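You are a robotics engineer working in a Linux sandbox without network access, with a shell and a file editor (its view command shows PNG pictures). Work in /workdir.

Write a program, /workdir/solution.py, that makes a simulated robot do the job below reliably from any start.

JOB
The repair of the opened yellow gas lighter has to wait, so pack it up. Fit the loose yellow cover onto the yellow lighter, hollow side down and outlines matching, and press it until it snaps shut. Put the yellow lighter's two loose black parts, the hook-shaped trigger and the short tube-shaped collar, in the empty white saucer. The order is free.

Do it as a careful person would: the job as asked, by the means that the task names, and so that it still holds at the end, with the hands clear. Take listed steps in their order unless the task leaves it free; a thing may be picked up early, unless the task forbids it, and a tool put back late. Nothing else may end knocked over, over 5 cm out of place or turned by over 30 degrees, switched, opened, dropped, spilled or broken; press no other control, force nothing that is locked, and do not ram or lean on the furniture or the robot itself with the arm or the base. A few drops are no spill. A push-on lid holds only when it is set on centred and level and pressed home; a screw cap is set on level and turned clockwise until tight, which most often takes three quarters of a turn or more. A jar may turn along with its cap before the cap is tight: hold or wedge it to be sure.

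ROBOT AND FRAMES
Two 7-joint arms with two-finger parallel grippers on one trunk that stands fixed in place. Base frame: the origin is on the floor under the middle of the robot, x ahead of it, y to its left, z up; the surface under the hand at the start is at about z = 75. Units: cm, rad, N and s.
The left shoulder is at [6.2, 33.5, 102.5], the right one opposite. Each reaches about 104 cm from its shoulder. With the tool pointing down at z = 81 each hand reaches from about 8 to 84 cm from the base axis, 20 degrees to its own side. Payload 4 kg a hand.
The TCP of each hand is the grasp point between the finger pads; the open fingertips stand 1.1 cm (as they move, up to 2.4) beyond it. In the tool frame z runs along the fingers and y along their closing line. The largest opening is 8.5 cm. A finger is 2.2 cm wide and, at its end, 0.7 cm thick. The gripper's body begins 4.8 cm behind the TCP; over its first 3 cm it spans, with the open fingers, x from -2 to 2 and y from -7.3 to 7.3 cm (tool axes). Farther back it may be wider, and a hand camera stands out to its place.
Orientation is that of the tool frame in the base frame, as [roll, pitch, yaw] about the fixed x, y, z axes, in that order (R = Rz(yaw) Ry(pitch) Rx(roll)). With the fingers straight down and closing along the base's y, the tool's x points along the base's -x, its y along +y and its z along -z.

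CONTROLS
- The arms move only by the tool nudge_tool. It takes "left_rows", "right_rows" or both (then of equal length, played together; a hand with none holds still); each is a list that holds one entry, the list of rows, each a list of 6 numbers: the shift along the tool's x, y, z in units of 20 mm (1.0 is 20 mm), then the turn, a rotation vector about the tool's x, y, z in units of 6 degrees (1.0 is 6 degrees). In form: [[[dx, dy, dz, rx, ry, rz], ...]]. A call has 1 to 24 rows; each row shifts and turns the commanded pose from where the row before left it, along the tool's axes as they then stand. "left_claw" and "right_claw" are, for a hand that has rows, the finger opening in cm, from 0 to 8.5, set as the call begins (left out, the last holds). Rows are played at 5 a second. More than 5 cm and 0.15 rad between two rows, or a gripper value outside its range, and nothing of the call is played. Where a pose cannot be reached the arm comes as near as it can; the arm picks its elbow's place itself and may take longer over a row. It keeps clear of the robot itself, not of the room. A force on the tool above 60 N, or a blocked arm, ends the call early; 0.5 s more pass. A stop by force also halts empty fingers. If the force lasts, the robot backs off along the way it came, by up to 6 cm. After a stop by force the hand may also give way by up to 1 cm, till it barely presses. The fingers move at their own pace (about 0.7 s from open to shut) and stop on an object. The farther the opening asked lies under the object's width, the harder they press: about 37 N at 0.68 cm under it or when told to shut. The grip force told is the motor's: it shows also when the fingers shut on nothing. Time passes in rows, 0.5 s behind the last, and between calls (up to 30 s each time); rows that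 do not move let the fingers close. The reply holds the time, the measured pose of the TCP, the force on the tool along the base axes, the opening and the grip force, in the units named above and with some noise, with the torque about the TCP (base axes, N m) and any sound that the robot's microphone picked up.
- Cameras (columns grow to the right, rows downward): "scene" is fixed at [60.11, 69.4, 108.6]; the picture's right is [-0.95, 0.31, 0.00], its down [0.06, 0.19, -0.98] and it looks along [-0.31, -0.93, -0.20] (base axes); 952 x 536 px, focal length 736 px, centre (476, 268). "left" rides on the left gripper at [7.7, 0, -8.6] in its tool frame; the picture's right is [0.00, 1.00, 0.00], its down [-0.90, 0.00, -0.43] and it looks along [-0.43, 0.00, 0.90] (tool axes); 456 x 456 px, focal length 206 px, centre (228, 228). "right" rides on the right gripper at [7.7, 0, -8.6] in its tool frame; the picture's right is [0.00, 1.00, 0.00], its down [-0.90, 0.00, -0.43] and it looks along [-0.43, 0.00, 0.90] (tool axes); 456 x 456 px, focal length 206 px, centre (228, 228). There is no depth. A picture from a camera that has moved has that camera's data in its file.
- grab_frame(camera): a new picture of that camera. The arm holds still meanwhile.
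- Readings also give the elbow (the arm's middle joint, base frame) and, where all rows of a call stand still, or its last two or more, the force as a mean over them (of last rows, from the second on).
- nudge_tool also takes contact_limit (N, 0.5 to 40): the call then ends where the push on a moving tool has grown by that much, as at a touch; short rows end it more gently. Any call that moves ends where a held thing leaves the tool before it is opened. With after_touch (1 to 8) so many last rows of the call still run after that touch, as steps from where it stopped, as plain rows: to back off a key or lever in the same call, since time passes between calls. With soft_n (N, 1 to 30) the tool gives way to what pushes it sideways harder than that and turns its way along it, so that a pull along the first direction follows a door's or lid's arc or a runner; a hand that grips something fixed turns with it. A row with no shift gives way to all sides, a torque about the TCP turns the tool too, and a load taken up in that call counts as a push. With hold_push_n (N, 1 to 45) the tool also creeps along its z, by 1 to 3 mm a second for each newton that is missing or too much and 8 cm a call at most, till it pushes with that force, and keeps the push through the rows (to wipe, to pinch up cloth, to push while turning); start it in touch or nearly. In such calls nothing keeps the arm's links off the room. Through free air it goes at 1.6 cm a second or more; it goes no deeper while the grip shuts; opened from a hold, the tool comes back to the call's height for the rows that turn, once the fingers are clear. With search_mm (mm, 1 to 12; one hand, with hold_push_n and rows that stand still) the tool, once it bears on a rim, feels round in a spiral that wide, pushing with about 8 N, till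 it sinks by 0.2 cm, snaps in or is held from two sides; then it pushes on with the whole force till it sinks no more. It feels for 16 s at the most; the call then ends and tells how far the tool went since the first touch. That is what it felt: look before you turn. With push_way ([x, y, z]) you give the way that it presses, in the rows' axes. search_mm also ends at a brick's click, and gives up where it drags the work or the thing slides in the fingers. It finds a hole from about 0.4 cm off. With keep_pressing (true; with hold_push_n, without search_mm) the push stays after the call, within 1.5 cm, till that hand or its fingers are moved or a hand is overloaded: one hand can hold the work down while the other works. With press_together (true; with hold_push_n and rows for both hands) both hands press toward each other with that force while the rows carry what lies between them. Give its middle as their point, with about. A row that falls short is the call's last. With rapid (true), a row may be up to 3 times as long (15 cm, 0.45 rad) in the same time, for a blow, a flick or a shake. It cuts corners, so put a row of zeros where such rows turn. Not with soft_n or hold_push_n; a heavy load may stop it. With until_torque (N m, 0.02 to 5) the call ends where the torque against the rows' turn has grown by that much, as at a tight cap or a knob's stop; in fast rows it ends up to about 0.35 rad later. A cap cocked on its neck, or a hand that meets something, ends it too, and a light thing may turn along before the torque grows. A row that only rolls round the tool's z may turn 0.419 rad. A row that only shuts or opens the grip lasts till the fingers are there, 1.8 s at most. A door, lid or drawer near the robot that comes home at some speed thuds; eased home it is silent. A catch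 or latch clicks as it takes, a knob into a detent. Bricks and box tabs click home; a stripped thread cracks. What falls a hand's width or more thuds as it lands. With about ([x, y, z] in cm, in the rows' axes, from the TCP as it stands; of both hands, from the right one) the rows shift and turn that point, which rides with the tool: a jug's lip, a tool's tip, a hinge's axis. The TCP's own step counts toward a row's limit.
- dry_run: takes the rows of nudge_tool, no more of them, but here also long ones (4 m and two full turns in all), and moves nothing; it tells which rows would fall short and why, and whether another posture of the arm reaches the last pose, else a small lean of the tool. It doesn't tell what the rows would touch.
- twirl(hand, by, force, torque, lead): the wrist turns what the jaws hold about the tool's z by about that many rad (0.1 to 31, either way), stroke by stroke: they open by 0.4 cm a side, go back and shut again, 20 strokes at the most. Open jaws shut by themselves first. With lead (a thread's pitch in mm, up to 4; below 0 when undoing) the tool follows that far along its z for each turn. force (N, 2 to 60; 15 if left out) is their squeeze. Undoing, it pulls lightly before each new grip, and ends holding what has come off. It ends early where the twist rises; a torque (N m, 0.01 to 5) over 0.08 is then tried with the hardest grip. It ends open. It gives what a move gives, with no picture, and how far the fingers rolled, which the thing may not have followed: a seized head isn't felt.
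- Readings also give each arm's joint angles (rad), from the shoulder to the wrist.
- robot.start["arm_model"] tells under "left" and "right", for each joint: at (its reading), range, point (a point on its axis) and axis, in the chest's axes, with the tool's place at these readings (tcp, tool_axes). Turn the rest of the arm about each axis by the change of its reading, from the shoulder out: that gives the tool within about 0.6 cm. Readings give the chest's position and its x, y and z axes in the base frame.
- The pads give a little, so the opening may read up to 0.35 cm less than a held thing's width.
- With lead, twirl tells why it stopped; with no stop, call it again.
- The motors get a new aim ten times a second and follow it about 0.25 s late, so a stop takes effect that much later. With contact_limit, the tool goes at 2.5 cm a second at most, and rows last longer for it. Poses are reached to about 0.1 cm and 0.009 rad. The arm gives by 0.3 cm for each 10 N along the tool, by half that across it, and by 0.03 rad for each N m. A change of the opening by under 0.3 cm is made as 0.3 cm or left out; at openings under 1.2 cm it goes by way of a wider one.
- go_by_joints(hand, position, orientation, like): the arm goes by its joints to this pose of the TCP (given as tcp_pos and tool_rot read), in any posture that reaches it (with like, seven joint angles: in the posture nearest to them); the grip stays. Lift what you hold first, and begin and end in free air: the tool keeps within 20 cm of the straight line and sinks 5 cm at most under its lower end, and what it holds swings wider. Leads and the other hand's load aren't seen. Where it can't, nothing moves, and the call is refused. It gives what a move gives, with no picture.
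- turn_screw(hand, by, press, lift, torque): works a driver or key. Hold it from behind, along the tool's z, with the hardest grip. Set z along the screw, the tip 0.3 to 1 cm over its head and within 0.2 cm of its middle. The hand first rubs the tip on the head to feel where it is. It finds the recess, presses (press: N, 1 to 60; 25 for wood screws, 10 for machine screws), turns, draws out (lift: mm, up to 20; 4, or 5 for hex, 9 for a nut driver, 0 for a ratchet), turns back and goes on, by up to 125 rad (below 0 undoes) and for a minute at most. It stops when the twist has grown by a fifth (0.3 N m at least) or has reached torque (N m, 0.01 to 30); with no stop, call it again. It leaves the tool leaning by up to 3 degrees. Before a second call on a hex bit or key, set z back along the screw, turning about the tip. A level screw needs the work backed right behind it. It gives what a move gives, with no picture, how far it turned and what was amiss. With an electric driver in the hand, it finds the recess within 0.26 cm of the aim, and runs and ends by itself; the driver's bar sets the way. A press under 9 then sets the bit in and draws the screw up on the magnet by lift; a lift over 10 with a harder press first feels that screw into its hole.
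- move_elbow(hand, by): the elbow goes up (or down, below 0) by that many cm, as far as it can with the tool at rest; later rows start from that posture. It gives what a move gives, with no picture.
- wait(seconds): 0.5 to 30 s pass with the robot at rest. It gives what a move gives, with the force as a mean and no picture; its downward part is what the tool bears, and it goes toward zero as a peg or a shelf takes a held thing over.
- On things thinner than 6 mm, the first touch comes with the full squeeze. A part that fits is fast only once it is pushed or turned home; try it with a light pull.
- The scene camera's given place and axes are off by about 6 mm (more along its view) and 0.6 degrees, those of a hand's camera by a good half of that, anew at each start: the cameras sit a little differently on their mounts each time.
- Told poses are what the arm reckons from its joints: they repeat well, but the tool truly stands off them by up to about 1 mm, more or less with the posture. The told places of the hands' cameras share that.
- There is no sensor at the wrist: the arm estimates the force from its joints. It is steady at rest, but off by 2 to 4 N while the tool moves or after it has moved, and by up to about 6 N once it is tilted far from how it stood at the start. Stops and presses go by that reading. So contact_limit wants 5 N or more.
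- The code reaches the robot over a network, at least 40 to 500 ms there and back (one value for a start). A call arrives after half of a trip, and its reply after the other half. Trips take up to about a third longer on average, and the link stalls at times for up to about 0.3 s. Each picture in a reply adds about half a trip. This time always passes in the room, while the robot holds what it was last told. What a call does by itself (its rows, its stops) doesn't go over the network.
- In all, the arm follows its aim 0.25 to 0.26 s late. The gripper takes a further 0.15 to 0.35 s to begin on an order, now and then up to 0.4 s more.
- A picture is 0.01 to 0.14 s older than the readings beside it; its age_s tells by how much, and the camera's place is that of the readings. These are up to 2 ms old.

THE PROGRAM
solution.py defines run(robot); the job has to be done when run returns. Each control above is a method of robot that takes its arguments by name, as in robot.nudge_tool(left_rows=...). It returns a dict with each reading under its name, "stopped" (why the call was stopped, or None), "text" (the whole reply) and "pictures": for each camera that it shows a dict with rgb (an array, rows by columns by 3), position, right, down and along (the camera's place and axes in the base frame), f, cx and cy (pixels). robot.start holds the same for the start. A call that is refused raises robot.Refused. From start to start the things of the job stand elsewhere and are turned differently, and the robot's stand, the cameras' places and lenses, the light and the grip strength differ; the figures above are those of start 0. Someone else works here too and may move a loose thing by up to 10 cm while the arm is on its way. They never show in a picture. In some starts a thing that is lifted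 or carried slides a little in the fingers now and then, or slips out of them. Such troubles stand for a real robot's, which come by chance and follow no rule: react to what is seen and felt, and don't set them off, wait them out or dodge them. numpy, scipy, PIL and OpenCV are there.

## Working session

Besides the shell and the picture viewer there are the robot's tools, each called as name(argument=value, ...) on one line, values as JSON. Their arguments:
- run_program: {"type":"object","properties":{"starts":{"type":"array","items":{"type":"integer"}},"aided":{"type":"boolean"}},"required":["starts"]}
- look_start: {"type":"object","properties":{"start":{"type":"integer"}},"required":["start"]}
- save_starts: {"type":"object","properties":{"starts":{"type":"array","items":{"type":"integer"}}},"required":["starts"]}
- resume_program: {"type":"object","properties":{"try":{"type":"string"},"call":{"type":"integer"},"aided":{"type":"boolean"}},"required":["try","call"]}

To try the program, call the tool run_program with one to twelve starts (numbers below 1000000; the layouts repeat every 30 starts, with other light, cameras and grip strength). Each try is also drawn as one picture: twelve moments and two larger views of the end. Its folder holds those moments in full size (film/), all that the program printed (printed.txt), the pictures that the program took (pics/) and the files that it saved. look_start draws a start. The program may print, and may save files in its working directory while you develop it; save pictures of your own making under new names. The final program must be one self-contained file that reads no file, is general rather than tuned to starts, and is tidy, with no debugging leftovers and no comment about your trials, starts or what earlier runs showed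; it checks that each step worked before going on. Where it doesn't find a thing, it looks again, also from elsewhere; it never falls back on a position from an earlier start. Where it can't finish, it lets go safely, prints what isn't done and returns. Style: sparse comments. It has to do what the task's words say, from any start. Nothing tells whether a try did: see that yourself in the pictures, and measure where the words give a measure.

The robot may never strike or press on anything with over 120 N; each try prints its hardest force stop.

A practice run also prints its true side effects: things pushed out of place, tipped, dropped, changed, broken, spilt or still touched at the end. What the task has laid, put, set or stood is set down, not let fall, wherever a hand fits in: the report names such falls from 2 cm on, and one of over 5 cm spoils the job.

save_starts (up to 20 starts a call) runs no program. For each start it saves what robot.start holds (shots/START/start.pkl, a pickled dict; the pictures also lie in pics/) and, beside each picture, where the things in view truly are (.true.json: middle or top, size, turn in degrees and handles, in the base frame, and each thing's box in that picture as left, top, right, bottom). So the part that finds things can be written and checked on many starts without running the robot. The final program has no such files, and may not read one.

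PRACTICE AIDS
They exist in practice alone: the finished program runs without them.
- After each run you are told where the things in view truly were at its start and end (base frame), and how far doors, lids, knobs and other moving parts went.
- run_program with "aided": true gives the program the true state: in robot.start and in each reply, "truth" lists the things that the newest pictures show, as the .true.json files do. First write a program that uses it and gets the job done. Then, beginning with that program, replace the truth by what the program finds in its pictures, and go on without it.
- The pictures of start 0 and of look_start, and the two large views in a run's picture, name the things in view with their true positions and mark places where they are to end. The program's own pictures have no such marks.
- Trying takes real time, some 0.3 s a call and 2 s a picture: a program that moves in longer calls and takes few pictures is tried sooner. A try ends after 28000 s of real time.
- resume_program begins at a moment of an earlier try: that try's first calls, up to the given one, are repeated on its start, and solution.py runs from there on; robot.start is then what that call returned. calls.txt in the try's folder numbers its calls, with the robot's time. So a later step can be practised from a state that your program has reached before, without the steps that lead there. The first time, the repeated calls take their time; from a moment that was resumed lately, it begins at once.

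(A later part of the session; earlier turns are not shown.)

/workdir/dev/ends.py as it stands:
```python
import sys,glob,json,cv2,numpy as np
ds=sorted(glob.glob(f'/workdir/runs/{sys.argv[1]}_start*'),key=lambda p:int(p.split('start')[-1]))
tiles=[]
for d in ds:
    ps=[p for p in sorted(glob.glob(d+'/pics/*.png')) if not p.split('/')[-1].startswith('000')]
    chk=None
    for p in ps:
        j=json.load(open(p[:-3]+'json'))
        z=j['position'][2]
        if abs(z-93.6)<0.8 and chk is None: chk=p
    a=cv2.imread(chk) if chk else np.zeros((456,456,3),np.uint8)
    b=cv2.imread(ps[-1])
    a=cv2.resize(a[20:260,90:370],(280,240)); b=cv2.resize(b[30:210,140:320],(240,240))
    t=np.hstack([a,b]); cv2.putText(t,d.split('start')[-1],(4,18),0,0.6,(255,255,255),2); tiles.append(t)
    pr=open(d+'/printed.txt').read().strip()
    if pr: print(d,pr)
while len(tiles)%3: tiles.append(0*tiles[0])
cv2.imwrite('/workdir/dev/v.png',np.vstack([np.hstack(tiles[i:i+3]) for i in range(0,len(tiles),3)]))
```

```bash
cd /workdir && cmp solution.py dev/final_v5.py && echo same && python3 dev/ends.py 056 && ls runs | tail -15 && wc -l solution.py
```

```text
same
055_start1001
055_start1002
055_start1003
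055_start1012
055_start1017
056_start470
056_start471
056_start472
056_start473
056_start474
056_start475
056_start476
056_start477
056_start478
056_start479
1049 solution.py
```

View /workdir/dev/v.png

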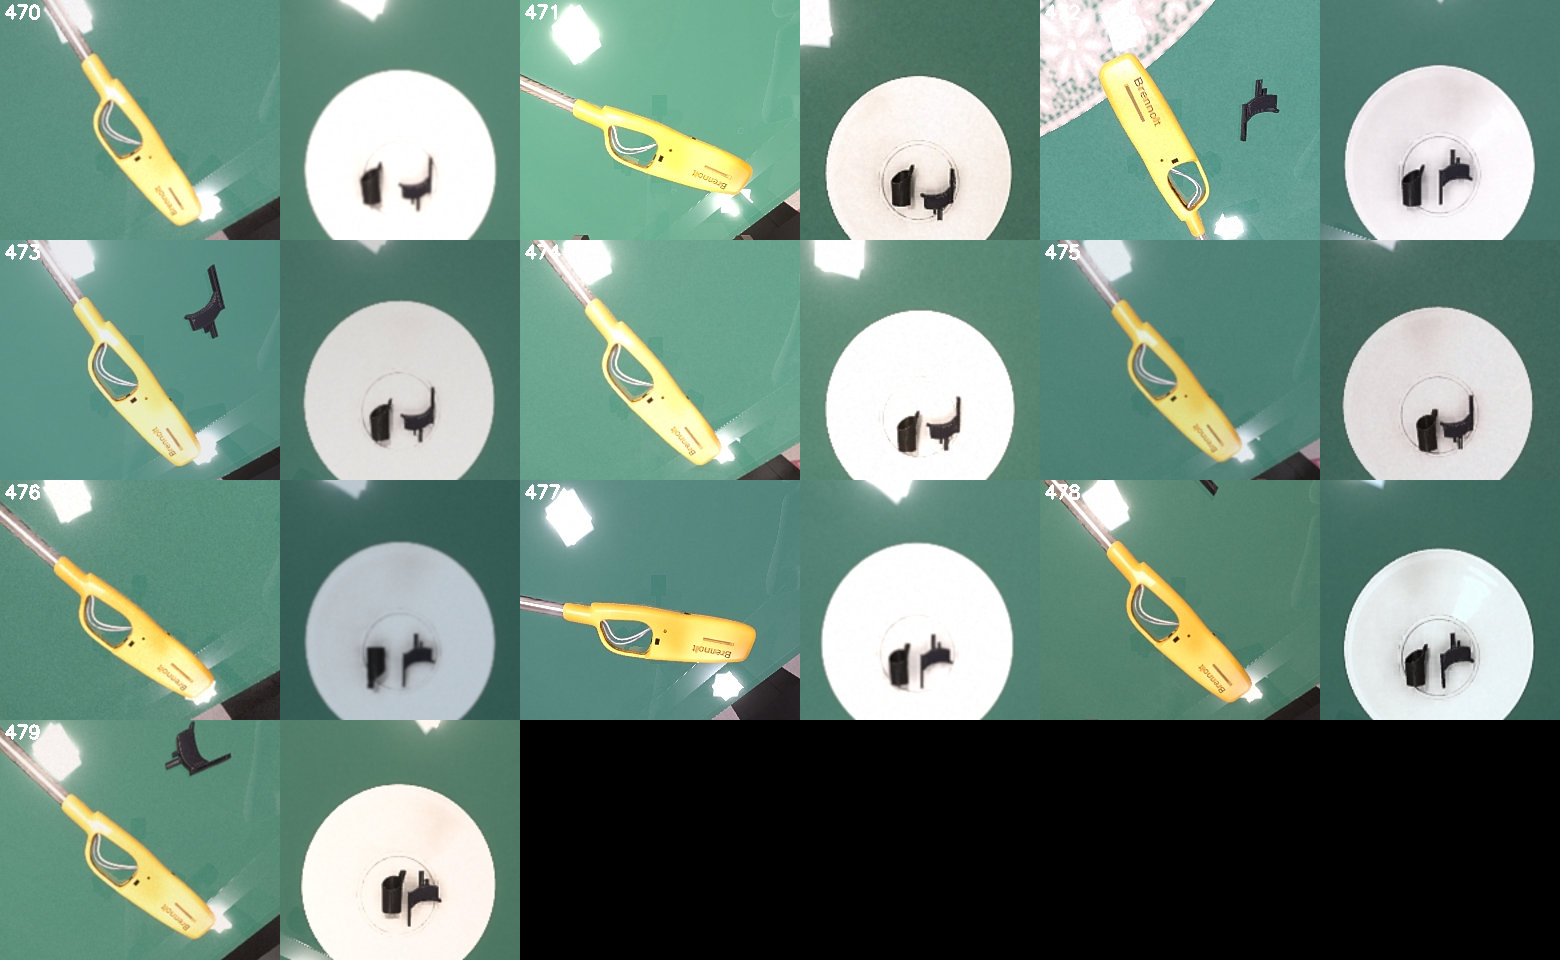

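```bash
cd /workdir && cat dev/strip.py && for s in 472 475 476 478 479; do echo == $s; ls runs/056_start$s/pics | wc -l; done; head -30 runs/056_start472/calls.txt | cut -c1-200
```

```text
import sys,glob,json,cv2,numpy as np
rows=[]
for d in sys.argv[1:]:
    ps=[p for p in sorted(glob.glob(f'/workdir/runs/{d}/pics/*.png')) if not p.split('/')[-1].startswith('000')]
    ts=[]
    for p in ps:
        j=json.load(open(p[:-3]+'json'))
        if j['position'][2]>102: continue
        t=cv2.resize(cv2.imread(p)[20:380,48:408],(150,150),interpolation=cv2.INTER_AREA); cv2.putText(t,d.split('start')[1]+':'+p.split('/')[-1][:5],(2,12),0,0.42,(0,0,255),1); ts.append(t)
    while len(ts)%11: ts.append(0*ts[0])
    rows+=[np.hstack(ts[i:i+11]) for i in range(0,len(ts),11)]
cv2.imwrite('/workdir/dev/v.png',np.vstack(rows))
== 472
80
== 475
64
== 476
84
== 478
78
== 479
88
1 1.3 s nudge_tool
2 6.7 s nudge_tool
3 7.5 s nudge_tool
4 12.9 s nudge_tool
5 13.7 s nudge_tool
6 13.8 s grab_frame
7 15.0 s nudge_tool
8 15.1 s grab_frame
9 16.0 s nudge_tool
10 18.7 s nudge_tool
11 20.9 s nudge_tool
12 20.9 s grab_frame
13 22.0 s nudge_tool
14 22.1 s grab_frame
15 23.7 s nudge_tool
16 23.8 s grab_frame
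17 25.0 s nudge_tool
18 25.1 s grab_frame
19 30.6 s nudge_tool
20 34.7 s nudge_tool
21 38.3 s nudge_tool
22 38.4 s grab_frame
23 46.3 s nudge_tool
24 46.4 s grab_frame
25 50.8 s nudge_tool
26 50.8 s grab_frame
27 52.9 s nudge_tool
28 57.6 s nudge_tool
29 58.4 s nudge_tool
30 60.6 s nudge_tool
```

```bash
cd /workdir && sed -n 1,520p solution.py
```

```text
"""Packs up the opened yellow lighter: cover on, trigger and collar into the white saucer.

Lengths are in cm. Poses are 4 x 4 matrices in the base frame with z up. A hand's pose lies at its
TCP, with x toward its camera and y along the closing line of the fingers.
"""
import contextlib
import itertools

import cv2
import numpy as np
from scipy.ndimage import gaussian_filter1d, map_coordinates
from scipy.spatial.transform import Rotation

TABLE = 75.0
TABLE_EDGE = 20.5
SHELL_DEPTH = 0.9
SAUCER_RADIUS = 7.45
SAUCER_HEIGHT = 2.0

# The outline that cover and lighter share in their parting plane, x toward the barrel. Each row:
# x, y, height of the upright wall, radius of the rounding above it, height at which the wall begins.
SHELL = np.array([
    (-7.84, -0.89, 0.31, 0.49, 0), (-7.81, -1.45, 0.31, 0.49, 0), (-7.56, -1.9, 0.3, 0.49, 0),
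    (-6.98, -2.12, 0.31, 0.48, 0), (-6.07, -2.19, 0.29, 0.48, 0), (-5.07, -2.21, 0.27, 0.49, 0),
    (-4.07, -2.2, 0.27, 0.5, 0), (-3.07, -2.16, 0.27, 0.51, 0), (-2.07, -2.07, 0.28, 0.52, 0),
    (-1.07, -1.99, 0.27, 0.53, 0), (-0.07, -2.01, 0.27, 0.54, 0), (0.93, -2.01, 0.28, 0.53, 0),
    (1.93, -1.96, 0.28, 0.52, 0), (2.92, -1.86, 0.3, 0.51, 0), (3.92, -1.76, 0.3, 0.49, 0),
    (4.92, -1.62, 0.15, 0.46, 0), (5.74, -1.51, 0.02, 0.43, 0), (5.89, -1.19, 0, 0.43, 0),
    (6.83, -1.17, 0, 0.44, 0), (7.75, -1.15, 0.08, 0.46, 0), (8.01, -0.5, 0.15, 0.47, 0.6),
    (7.8, 0.18, 0.11, 0.44, 0), (6.83, 0.24, 0.07, 0.41, 0), (5.46, 0.25, 0.09, 0.39, 0),
    (5.22, 0.41, 0.11, 0.37, 0), (5.01, 0.96, 0.12, 0.35, 0), (4.7, 1.51, 0.14, 0.33, 0),
    (4.28, 1.88, 0.17, 0.32, 0), (3.78, 2.12, 0.19, 0.32, 0), (3.13, 2.25, 0.19, 0.33, 0),
    (2.13, 2.25, 0.18, 0.34, 0), (1.13, 2.2, 0.23, 0.37, 0), (-0.07, 2.09, 0.32, 0.42, 0),
    (-1.07, 1.98, 0.31, 0.44, 0), (-2.07, 1.87, 0.3, 0.45, 0), (-3.07, 1.76, 0.29, 0.46, 0),
    (-4.08, 1.61, 0.29, 0.46, 0), (-5.08, 1.44, 0.3, 0.46, 0), (-6.08, 1.24, 0.31, 0.46, 0),
    (-7.03, 1.01, 0.32, 0.46, 0), (-7.56, 0.8, 0.31, 0.47, 0), (-7.79, 0.33, 0.31, 0.47, 0),
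    (-7.81, -0.21, 0.32, 0.48, 0),
])
FINGER_HOLE = np.array([
    (0.59, 0.3, 0.59, 0.44, 0.49), (0.63, 1, 0.52, 0.43, 0.53), (0.78, 1.6, 0.38, 0.41, 0.43),
    (1.02, 1.87, 0.22, 0.38, 0), (1.93, 1.91, 0.16, 0.38, 0), (2.93, 1.93, 0.15, 0.37, 0),
    (3.62, 1.81, 0.15, 0.36, 0), (4.1, 1.56, 0.13, 0.34, 0), (4.47, 1.15, 0.08, 0.31, 0),
    (4.75, 0.51, 0.12, 0.32, 0), (4.85, -0.06, 0.23, 0.34, 0), (4.68, -0.41, 0.33, 0.36, 0.47),
    (4.14, -0.56, 0.43, 0.38, 0.48), (2.93, -0.74, 0.5, 0.4, 0.46), (1.93, -0.86, 0.54, 0.41, 0.47),
    (1.37, -0.81, 0.58, 0.42, 0.5), (0.87, -0.56, 0.6, 0.43, 0.45), (0.62, -0.15, 0.6, 0.44, 0.49),
])
# The loose parts as they lie, with x along the finger pads of their best grip.
TRIGGER = np.array([
    (0.05, 1.44), (-0.32, 1.2), (-1.04, 1.19), (-1.12, 0.2), (-1.08, -0.26), (-2.27, -0.24),
    (-2.27, -0.6), (-1.09, -0.62), (-0.71, -1.07), (-0.69, -1.45), (2.3, -1.43), (2.3, -1.09),
    (0.61, -1.04), (0.19, -0.53), (0, 0.13), (0, 0.84),
])
COLLAR = np.array([(-1.4, -0.8), (1.4, -0.8), (1.4, 0.8), (-1.4, 0.8)])
PART_SHAPES = {'trigger': TRIGGER, 'collar': COLLAR}
PART_HEIGHTS = {'trigger': 0.8, 'collar': 1.7}


def turn(vector):
    return Rotation.from_rotvec(vector).as_matrix()


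def wrap(angle):
    return (angle + np.pi) % (2 * np.pi) - np.pi


def pose(x=0.0, y=0.0, z=0.0, yaw=0.0, lean=(0.0, 0.0)):
    result = np.eye(4)
    result[:3, :3] = turn([*lean, 0]) @ turn([0, 0, yaw])
    result[:3, 3] = x, y, z
    return result


def angles(frame):
    """The yaw and the lean that pose() would take."""
    axis = np.cross([0, 0, 1], frame[:3, 2])
    lean = axis / np.sinc(np.arctan2(np.linalg.norm(axis), frame[2, 2]) / np.pi)
    level = turn(-lean) @ frame[:3, :3]
    return np.arctan2(level[1, 0], level[0, 0]), lean[:2]


def tilt(frame):
    return np.linalg.norm(angles(frame)[1])


def placed(frame, points):
    return points @ frame[:3, :3].T + frame[:3, 3]


def at_height(frame, z):
    return pose(z=z - frame[2, 3]) @ frame


def raised(frame, by):
    return pose(z=by) @ frame


def levelled(frame, z):
    return pose(*frame[:2, 3], z, np.arctan2(frame[1, 0], frame[0, 0]))


def distance(a, b):
    return np.linalg.norm(a[:2, 3] - b[:2, 3])


def mismatch(a, b):
    """How far the ends of a shell lie apart between two poses, seen from above."""
    ends = np.array([(-7.8, 0, 0), (7.8, 0, 0)])
    return np.linalg.norm((placed(a, ends) - placed(b, ends))[:, :2], axis=1).max()


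def ramp(value, low, high):
    return np.clip((value - low) / (high - low), 0, 1)


def disc(radius):
    return cv2.getStructuringElement(cv2.MORPH_ELLIPSE, (2 * round(radius) + 1,) * 2)


class View:
    """A picture of a hand camera."""

    def __init__(self, picture, opening):
        self.rgb = picture['rgb'].astype(np.float32)
        self.position = np.array(picture['position'], float)
        u, _, vt = np.linalg.svd(np.c_[picture['right'], picture['down'], picture['along']])
        self.axes = u @ vt
        self.frame = np.block([[self.axes, self.position[:, None]], [0, 0, 0, 1]])
        self.focal = picture['f']
        self.centre = np.array([picture['cx'], picture['cy']]) - 0.5
        self.clear = self.beside_gripper(opening)
        red, green, blue = np.moveaxis(self.rgb, 2, 0)
        self.warmth = red - blue
        table = green[green > 1.15 * red + 10]
        self.table_level = np.median(table) if table.size > 2000 else 0.6 * np.median(green)

    def beside_gripper(self, opening):
        tip = np.interp(opening, [0, 4.2, 5.6, 8.5], [0, 34, 47, 76])
        top = np.interp(opening, [0, 4.2, 8.5], [12, 13, 24])
        side = np.array([(0, 135), (tip - 2, 135), (tip - 9, 55), (tip - 9, top), (tip + 30, top),
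                         (tip + 55, 62), (tip + 115, 72), (260, 135), (260, 260), (0, 260)])
        mask = np.ones(self.rgb.shape[:2], np.uint8)
        for sign in (1, -1):
            corners = side * (sign, 1) * self.focal / 206 + self.centre
            cv2.fillPoly(mask, [corners.round().astype(np.int32)], 0)
        return mask

    def project(self, points):
        local = (points - self.position) @ self.axes
        return self.centre + self.focal * local[..., :2] / np.maximum(local[..., 2:], 0.1)

    def sample(self, image, pixels, order=1):
        return map_coordinates(image, [pixels[..., 1], pixels[..., 0]], order=order)


class Plan:
    """A view laid flat on a level plane, with how yellow, dark and white each cell is.

    In an overexposed view yellow may be washed out to white. Dark is measured against the ground around,
    which counts as at most so much brighter than the table.
    """

    def __init__(self, view, z, cell, centre, reach, brighter=1.1):
        steps = np.arange(-reach, reach, cell)
        self.x, self.y = np.meshgrid(centre[0] + steps, centre[1] + steps)
        self.z, self.cell = z, cell
        pixels = view.project(np.dstack([self.x, self.y, np.full_like(self.x, z)])).astype(np.float32)
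        rgb = cv2.remap(view.rgb, pixels, None, cv2.INTER_LINEAR, borderMode=cv2.BORDER_REPLICATE)
        self.seen = (cv2.remap(view.clear, pixels, None, cv2.INTER_NEAREST) > 0) & (self.x > TABLE_EDGE)
        red, green, blue = np.moveaxis(rgb, 2, 0)
        self.value = value = rgb.max(2)
        washed_out = ramp(red, 240, 250) * ramp(view.table_level, 155, 175)
        self.yellow = np.maximum(ramp(red - blue, 20, 45) * ramp(green - blue, 5, 20), washed_out)
        ground = cv2.morphologyEx(cv2.blur(value, (3, 3)), cv2.MORPH_CLOSE, disc(1.8 / cell))
        ground = np.clip(ground, 1, brighter * view.table_level)
        self.dark = ramp(value / ground, 0.85, 0.6) * ramp(red - blue, 45, 25)
        self.white = ramp(red / (green + 1), 0.8, 0.9) * ramp(blue / view.table_level, 0.6, 0.8)

    def stencil(self, rings, margin):
        half = int((np.linalg.norm(rings[0], axis=1).max() + margin) / self.cell) + 2
        size = 2 * half + 1
        inside = np.zeros((4 * size, 4 * size), np.uint8)
        cv2.fillPoly(inside, [(4 * (ring / self.cell + half) + 1.5).round().astype(np.int32) for ring in rings], 1)
        gap = cv2.distanceTransform(1 - inside, cv2.DIST_L2, 3) * self.cell / 4
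        around = (gap > 0.25 * margin) & (gap < margin)
        weights = (inside / inside.sum() - around / around.sum()).astype(np.float32)
        return 16 * cv2.resize(weights, (size, size), interpolation=cv2.INTER_AREA)

    def matches(self, cue, rings, margin, least, turns=60, faces=(1,)):
        """Where the cue fills a shape and not its surroundings: (score, pose), the best first."""
        field = np.where(self.seen, cue - 0.5, 0).astype(np.float32)
        scores = np.full(field.shape, -1.0, np.float32)
        choice = np.zeros(field.shape, int)
        options = [pose(yaw=2 * np.pi * i / turns) @ np.diag([1, face, 1, 1])
                   for face in faces for i in range(turns)]
        for i, option in enumerate(options):
            stencil = self.stencil([ring[:, :2] @ option[:2, :2].T for ring in rings], margin)
            score = cv2.filter2D(field, -1, stencil, borderType=cv2.BORDER_CONSTANT)
            choice[score > scores] = i
            scores = np.maximum(scores, score)
        found = []
        while len(found) < 6 and scores.max() > least:
            spot = np.unravel_index(scores.argmax(), scores.shape)
            frame = pose(self.x[spot], self.y[spot], self.z) @ options[choice[spot]]
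            found.append((scores[spot], frame))
            scores[self.within(frame, max(2.0, 0.7 * np.ptp(rings[0][:, 1])))] = -1
        return found

    def parts(self, name, least):
        faces = (1, -1) if name == 'trigger' else (1,)
        return self.matches(self.dark, [PART_SHAPES[name]], 0.7, least, faces=faces)

    def within(self, frame, radius):
        return np.hypot(self.x - frame[0, 3], self.y - frame[1, 3]) < radius

    def box(self, frame, x_range, y_range):
        offset = np.dstack([self.x - frame[0, 3], self.y - frame[1, 3]])
        x, y = np.moveaxis(offset @ frame[:2, :2], 2, 0)
        return (x > x_range[0]) & (x < x_range[1]) & (y > y_range[0]) & (y < y_range[1])


def edge_samples(ring):
    """Points every quarter centimetre along a ring, each followed by its outward normal."""
    samples = []
    for a, b in zip(ring, np.roll(ring, -1, axis=0)):
        dx, dy = (b - a)[:2]
        length = np.hypot(dx, dy)
        count = max(1, round(length / 0.25))
        samples += [[*(a + (b - a) * (i + 0.5) / count), dy / length, -dx / length] for i in range(count)]
    return np.array(samples)


def shell_edges():
    outer, hole = edge_samples(SHELL), edge_samples(FINGER_HOLE)
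    barrel = outer[:, 0] > 6.7
    flame_lever = (abs(outer[:, 0] + 1.9) < 0.5) & (outer[:, 1] < 0)
    guard = (hole[:, 0] > 1.1) & (hole[:, 1] > 0.3)
    return {'cover': np.vstack([outer, hole]),
            'lighter': np.vstack([outer[~barrel & ~flame_lever], hole[guard]])}


EDGES = shell_edges()


def silhouette(view, name, frame):
    """The shell's edge in the picture, and the outward normals there."""
    edges = EDGES[name]
    xy, (wall, radius, foot), normal = edges[:, :2], edges[:, 2:5].T, edges[:, 5:]
    up = 1 if name == 'cover' else -1
    eye = (view.position - frame[:3, 3]) @ frame[:3, :3]
    slope = np.maximum(up * ((xy - eye[:2]) * normal).sum(1) / eye[2], 0)
    secant = np.hypot(1, slope)
    z = np.where(slope > 0, wall + radius * slope / secant, foot)
    points = np.c_[xy - normal * (radius * (1 - 1 / secant))[:, None], up * z]
    pixels = view.project(placed(frame, points))
    along = view.project(placed(frame, points + 0.05 * np.c_[-normal[:, 1], normal[:, 0], 0 * z])) - pixels
    along /= np.linalg.norm(along, axis=1, keepdims=True) + 1e-9
    return pixels, np.c_[-along[:, 1], along[:, 0]]


def edge_offsets(view, pixels, normals, reach):
    """How far out the yellow ends along each normal, and where that can be told."""
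    steps = np.arange(-reach - 2, reach + 2.01, 0.5)
    profile = view.sample(view.warmth, pixels[:, None] + normals[:, None] * steps[:, None])
    fall = -2 * gaussian_filter1d(profile, 1.0, axis=1, order=1)
    rows = np.arange(len(pixels))
    peak = (fall * np.exp(-0.5 * (steps / (0.8 * reach)) ** 2))[:, 4:-4].argmax(1) + 4
    for _ in range(2):
        peak += np.array([fall[rows, peak + k] for k in (-1, 0, 1)]).argmax(0) - 1
    a, b, c = (fall[rows, peak + k] for k in (-1, 0, 1))
    offsets = steps[peak] + 0.5 * np.clip(0.5 * (a - c) / (a - 2 * b + c - 1e-6), -1, 1)
    outside = pixels + normals * (offsets[:, None] + 3)
    usable = ((b > 8) & (view.sample(view.clear, outside, 0) > 0) & (view.sample(view.clear, pixels, 0) > 0)
              & (view.sample(view.warmth, outside) < 35) & (view.sample(view.rgb.min(2), outside) < 235))
    return offsets, usable


def fit_shell(view, name, start, spread, bloom=0.4):
    """The pose at which the shell's edge meets the picture, and the share of the edge that does.

    The spread tells how unsure the height, roll and pitch of the starting pose are, the bloom by how
    many pixels the yellow may run over its edge.
    """
    def moved(v):
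        return start @ pose(*v[:4], v[4:6])

    values = np.zeros(7)  # shift, yaw, lean, bloom in pixels
    prior = np.array([3, 3, spread[0], 0.5, *spread[1:], bloom]) ** -2.0
    for reach in (10, 10, 8, 6, 5, 4, 3, 2.5, 2.5, 2.5):
        pixels, normals = silhouette(view, name, moved(values))
        errors, usable = edge_offsets(view, pixels + normals * values[6], normals, reach)
        slopes = [((silhouette(view, name, moved(values + step))[0] - pixels) * normals).sum(1) / 1e-4
                  for step in 1e-4 * np.eye(7)[:6]]
        jacobian = np.array(slopes + [np.ones(len(pixels))])
        weights = usable / (1 + (errors / (0.4 * reach - 0.6)) ** 2) ** 2 / max(0.3, reach / 6) ** 2
        values += np.linalg.solve((jacobian * weights) @ jacobian.T + np.diag(prior),
                                  (jacobian * weights) @ errors - prior * values)
    strayed = np.linalg.norm(values[:3]) > 2.5 or abs(values[6]) > 1.5
    return moved(values), 0 if strayed else np.mean(usable & (abs(errors) < 0.7))


def patch(view, frame, x_range, y_range, z):
    """Over a level patch of a shell: where it is in view, and where it is bright or, in shadow, deep yellow."""
    x, y = np.meshgrid(np.linspace(*x_range, 8), np.linspace(*y_range, 6))
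    pixels = view.project(placed(frame, np.dstack([x, y, np.full_like(x, z)])))
    red, warmth = view.sample(view.rgb[..., 0], pixels), view.sample(view.warmth, pixels)
    return view.sample(view.clear, pixels, 0) > 0, (red > view.table_level) | (warmth > 0.65 * red)


def is_open(view, frame):
    """The open lighter shows its black igniter."""
    seen, yellow = patch(view, frame, (-1.8, -0.4), (0.4, 1.0), 0.3)
    return seen.mean() > 0.5 and yellow.mean() < 0.5


def could_be_cover(view, frame):
    """Unlike a chance fit on the open lighter, the cover has a plain back and lies about level lengthwise."""
    seen, yellow = patch(view, frame, (-3, -0.6), (-0.6, 1.0), 0.8)
    return abs(frame[2, 0]) < 0.16 and (seen & ~yellow).mean() < 0.12


def see_shells(view, name, centre, reach, z=None, spread=(0.8, 0.005, 0.005)):
    """The cover or the open lighter near a place: (score, pose), the best first."""
    if z is None:
        z = TABLE + (SHELL_DEPTH if name == 'lighter' else 0)
    plan = Plan(view, z + (0.4 if name == 'cover' else -0.1), 0.25, centre, reach + 9)
    found = []
    for score, frame in plan.matches(plan.yellow, [SHELL, FINGER_HOLE], 1.2, 0.35):
        if np.linalg.norm(frame[:2, 3] - centre[:2]) < 1.4 * reach:
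            fitted, share = fit_shell(view, name, at_height(frame, z), spread)
            needed = 0.4 if name == 'lighter' or could_be_cover(view, fitted) else 0.75
            if share > needed and is_open(view, fitted) == (name == 'lighter'):
                found.append((score + share, fitted))
    return sorted(found, key=lambda item: -item[0])


def best(found):
    return found[0][1] if found else None


def see_cover(view, centre, lighter):
    """The cover in any lean, also where it lies askew on the lighter so that their yellow runs together."""
    cover = best(see_shells(view, 'cover', centre, 12, spread=(0.8, 0.1, 0.1)))
    if is_open(view, lighter) or (cover is not None and distance(cover, lighter) > 5):
        return cover
    starts = [lighter @ pose(x, y, 0.15, lean=(-0.3 * y, 0)) for x in (-0.6, 0.6) for y in (-0.8, 0.8)]
    starts += [] if cover is None else [cover]
    fits = [fit_shell(view, 'cover', start, (0.05, 0.15, 0.04), bloom=0.05) for start in starts]
    cover, share = max(fits, key=lambda fit: fit[1] - tilt(fit[0]) / 10 - abs(fit[0][2, 3] - lighter[2, 3]) / 10)
    return cover if share > 0.3 and not is_open(view, cover) else None


def see_saucers(view, centre, reach, least=0.7):
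    plan = Plan(view, TABLE + SAUCER_HEIGHT, 0.15, centre, reach + 9)
    rim = SAUCER_RADIUS * np.array([(np.cos(a), np.sin(a)) for a in np.arange(0, 2 * np.pi, 0.1)])
    return plan.matches(plan.white, [rim], 1.2, least, turns=1)


def see_parts(view, name, centre, reach):
    return Plan(view, TABLE + PART_HEIGHTS[name] / 2, 0.15, centre, reach + 3, brighter=1.3).parts(name, 0.45)


def confirm_parts(view, name, centre):
    """The poses near a place where a dark thing of the part's shape and size lies, and their plan."""
    plan = Plan(view, TABLE + PART_HEIGHTS[name] / 2, 0.1, centre, 15)
    rivals = [match for other in PART_SHAPES if other != name for match in plan.parts(other, 0.6)]
    _, blobs = cv2.connectedComponents(((plan.dark > 0.7) & plan.seen).astype(np.uint8))
    frames = []
    for score, frame in plan.parts(name, 0.62):
        beaten = any(rival > score and distance(place, frame) < 2 for rival, place in rivals)
        area = np.isin(blobs, blobs[plan.within(frame, 1.0) & (blobs > 0)]).sum() * plan.cell ** 2
        if not beaten and 2.5 < area < 8.5:
            frames.append(frame)
    return frames, plan


def parts_in_saucer(view, saucer):
    plan = Plan(view, TABLE + 1.0, 0.1, saucer[:2, 3], 10)
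    inside = plan.within(saucer, SAUCER_RADIUS - 0.8) & plan.seen
    # An overexposed saucer is brighter than the picture can tell.
    white = np.clip(1.8 * view.table_level, np.median(plan.value[inside]), 370)
    plan.dark = inside * ramp(plan.value / white, 0.65, 0.5)
    area = plan.dark.sum() * plan.cell ** 2
    if area < 2.0:
        return set()
    if area > 6.7:
        return set(PART_SHAPES)
    return {max(PART_SHAPES, key=lambda name: plan.parts(name, -1)[0][0])}


TOOL_AXES = np.diag([1.0, -1.0, -1.0])
WRIST_LENGTH = 31.0
REST_JOINTS = [-0.5, 0.0, 0.0, 1.9, 0.0, 1.2, 0.5]
SAFE_HEIGHT = 27.0
HOVER = TABLE + 7.5
CARRY = TABLE + 5.3
ON_LIGHTER = TABLE + SHELL_DEPTH + 0.15
COVER_GRIP = pose(x=0.4, z=2.25)
FLIPS = [pose(), pose(yaw=np.pi)]
COVER_WIDTH, COVER_OPENING = 4.2, 5.6
GRIP_LEAN = 0.26
# The two bars beside the cover's finger hole: where they lie and how wide they are.
COVER_BARS = [(pose(2.3, -1.33, yaw=0.08), 1.15), (pose(2.3, 2.07), 0.35)]
LIGHTER_WITH_BARREL = np.float32([(19.5 if x > 7 else x, y) for x, y in SHELL[:, :2]])
# Per grip: where it lies on the part, the part's width there, and how much less it is liked.
PART_GRIPS = {
    'trigger': [(pose(), 2.9, 0.0), (pose(-0.55, 1.0, yaw=np.pi / 2), 1.4, 1.2)],
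    'collar': [(pose(), 1.6, 0.0), (pose(yaw=np.pi / 2), 3.2, 1.5)],
}


def tip_reach(opening):
    """How far the fingertips stand beyond the TCP."""
    return np.interp(opening, [1.2, 3, 4, 5, 6, 7, 8.5], [2.42, 2.35, 2.25, 2.1, 1.9, 1.62, 1.07])


def fingertips(hand, *openings):
    """Points along the edges of both fingertips at these openings."""
    return placed(hand, np.array([(x, side * (opening / 2 + y), -tip_reach(opening)) for opening in openings
                                  for x in (-1.1, 0, 1.1) for y in (0, 0.7) for side in (1, -1)]))


class Arm:
    def __init__(self, body, side):
        self.body, self.side = body, side
        self.sign = 1 if side == 'left' else -1
        self.shoulder = np.array([6.2, 33.5 * self.sign, 102.5])
        self.rest = pose(32, 48 * self.sign, 103)
        self.aim = self.measured()
        self.mount = np.linalg.inv(self.aim) @ View(body.readings['pictures'][side], self.opening).frame
        self.camera_shift = self.camera_rise = 0.0

    def read(self, name):
        return self.body.readings[f'{self.side}_{name}']

    @property
    def opening(self):
        return self.read('opening')

    @property
    def winding(self):
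        """Near the shoulder the first and third joints can turn against each other, which costs reach."""
        return abs(self.read('joint angles')[2])

    def measured(self):
        frame = pose(*self.read('tcp_pos'))
        frame[:3, :3] = Rotation.from_euler('xyz', self.read('tool_rot')).as_matrix() @ TOOL_AXES
        return frame

    def bearing(self, frame):
        dx, dy = frame[:2, 3] - self.shoulder[:2]
        return np.arctan2(dy, dx)

    def twist(self, frame):
        return wrap(angles(frame)[0] - self.bearing(frame))

    def strain(self, frame):
        """A cost that is small well inside the arm's reach and large near its limits."""
        stretch = np.linalg.norm(frame[:3, 3] + WRIST_LENGTH * frame[:3, 2] - self.shoulder)
        twist = abs(self.twist(frame))
        return (0.3 * max(stretch - 66, 30 - stretch, 0) ** 2 + 20 * max(twist - 2.0, 0) ** 2 + 0.15 * twist)

    def eased(self, frame):
        """The hand pose leaned about its TCP as far as the reach asks for."""
        leans = itertools.product((0, 0.15, -0.15, 0.3, -0.3), (0, 0.15, 0.3, -0.15, -0.3, -0.45))
        return min((frame @ pose(lean=lean) for lean in leans), key=lambda f: self.strain(f) + 3 * tilt(f))

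    def rows(self, goal, step):
        (yaw, lean), (goal_yaw, goal_lean) = angles(self.aim), angles(goal)
        shift = goal[:3, 3] - self.aim[:3, 3]
        swing = wrap(goal_yaw - yaw)
        if abs(swing) > 0.05 or np.linalg.norm(shift) > 15:
            # Turn the way round that keeps the last joint off its stop.
            joint = -self.sign * self.read('joint angles')[6]
            twist = joint + wrap(self.twist(self.aim) - joint)
            swing = self.twist(goal) - twist + self.bearing(goal) - self.bearing(self.aim)
        rotation = np.hypot(swing, np.linalg.norm(goal_lean - lean))
        count = int(max(1, np.ceil(np.linalg.norm(shift) / step), np.ceil(rotation / 0.13)))
        path = [pose(*(self.aim[:3, 3] + t * shift), yaw + t * swing, lean + t * (goal_lean - lean))
                for t in np.linspace(0, 1, count + 1)]
        rows = []
        for before, after in zip(path, path[1:]):
            change = np.linalg.inv(before) @ after
            spin = Rotation.from_matrix(change[:3, :3]).as_rotvec()
            rows.append(np.r_[TOOL_AXES @ change[:3, 3] / 2, TOOL_AXES @ spin / np.radians(6)].tolist())
        return rows

    def play(self, rows, claw=None, **options):
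        if claw is not None:
            options[f'{self.side}_claw'] = float(claw)
        for i in range(0, len(rows), 24):
            self.body.nudge(**{f'{self.side}_rows': [rows[i:i + 24]]}, **options)
            if self.body.readings['stopped']:
                self.aim = self.measured()
                return False
        return True

    def go(self, goal, claw=None, step=4.0, **options):
        """Moves in a straight line and tells whether the hand got there."""
        if not self.play(self.rows(goal, step), claw, **options):
            return False
        arrived = np.linalg.norm(self.measured()[:3, 3] - goal[:3, 3]) < 0.5
        self.aim = goal if arrived else self.measured()
        return arrived

    def travel(self, goal, claw=None):
        """Takes the empty hand somewhere, with the other arm out of the way."""
        for other in self.body.arms:
            if other is not self and distance(other.aim, other.rest) > 1:
                other.park()
        if self.winding > 1.25:
            self.park()
        if self.aim[2, 3] < HOVER - 0.5:
            self.go(at_height(self.aim, HOVER))
        self.go(goal, claw)

    def park(self):
        self.go(at_height(self.aim, max(self.aim[2, 3], 92)))
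        self.go(self.rest)
        if self.winding > 0.85:
            with contextlib.suppress(self.body.robot.Refused):
```

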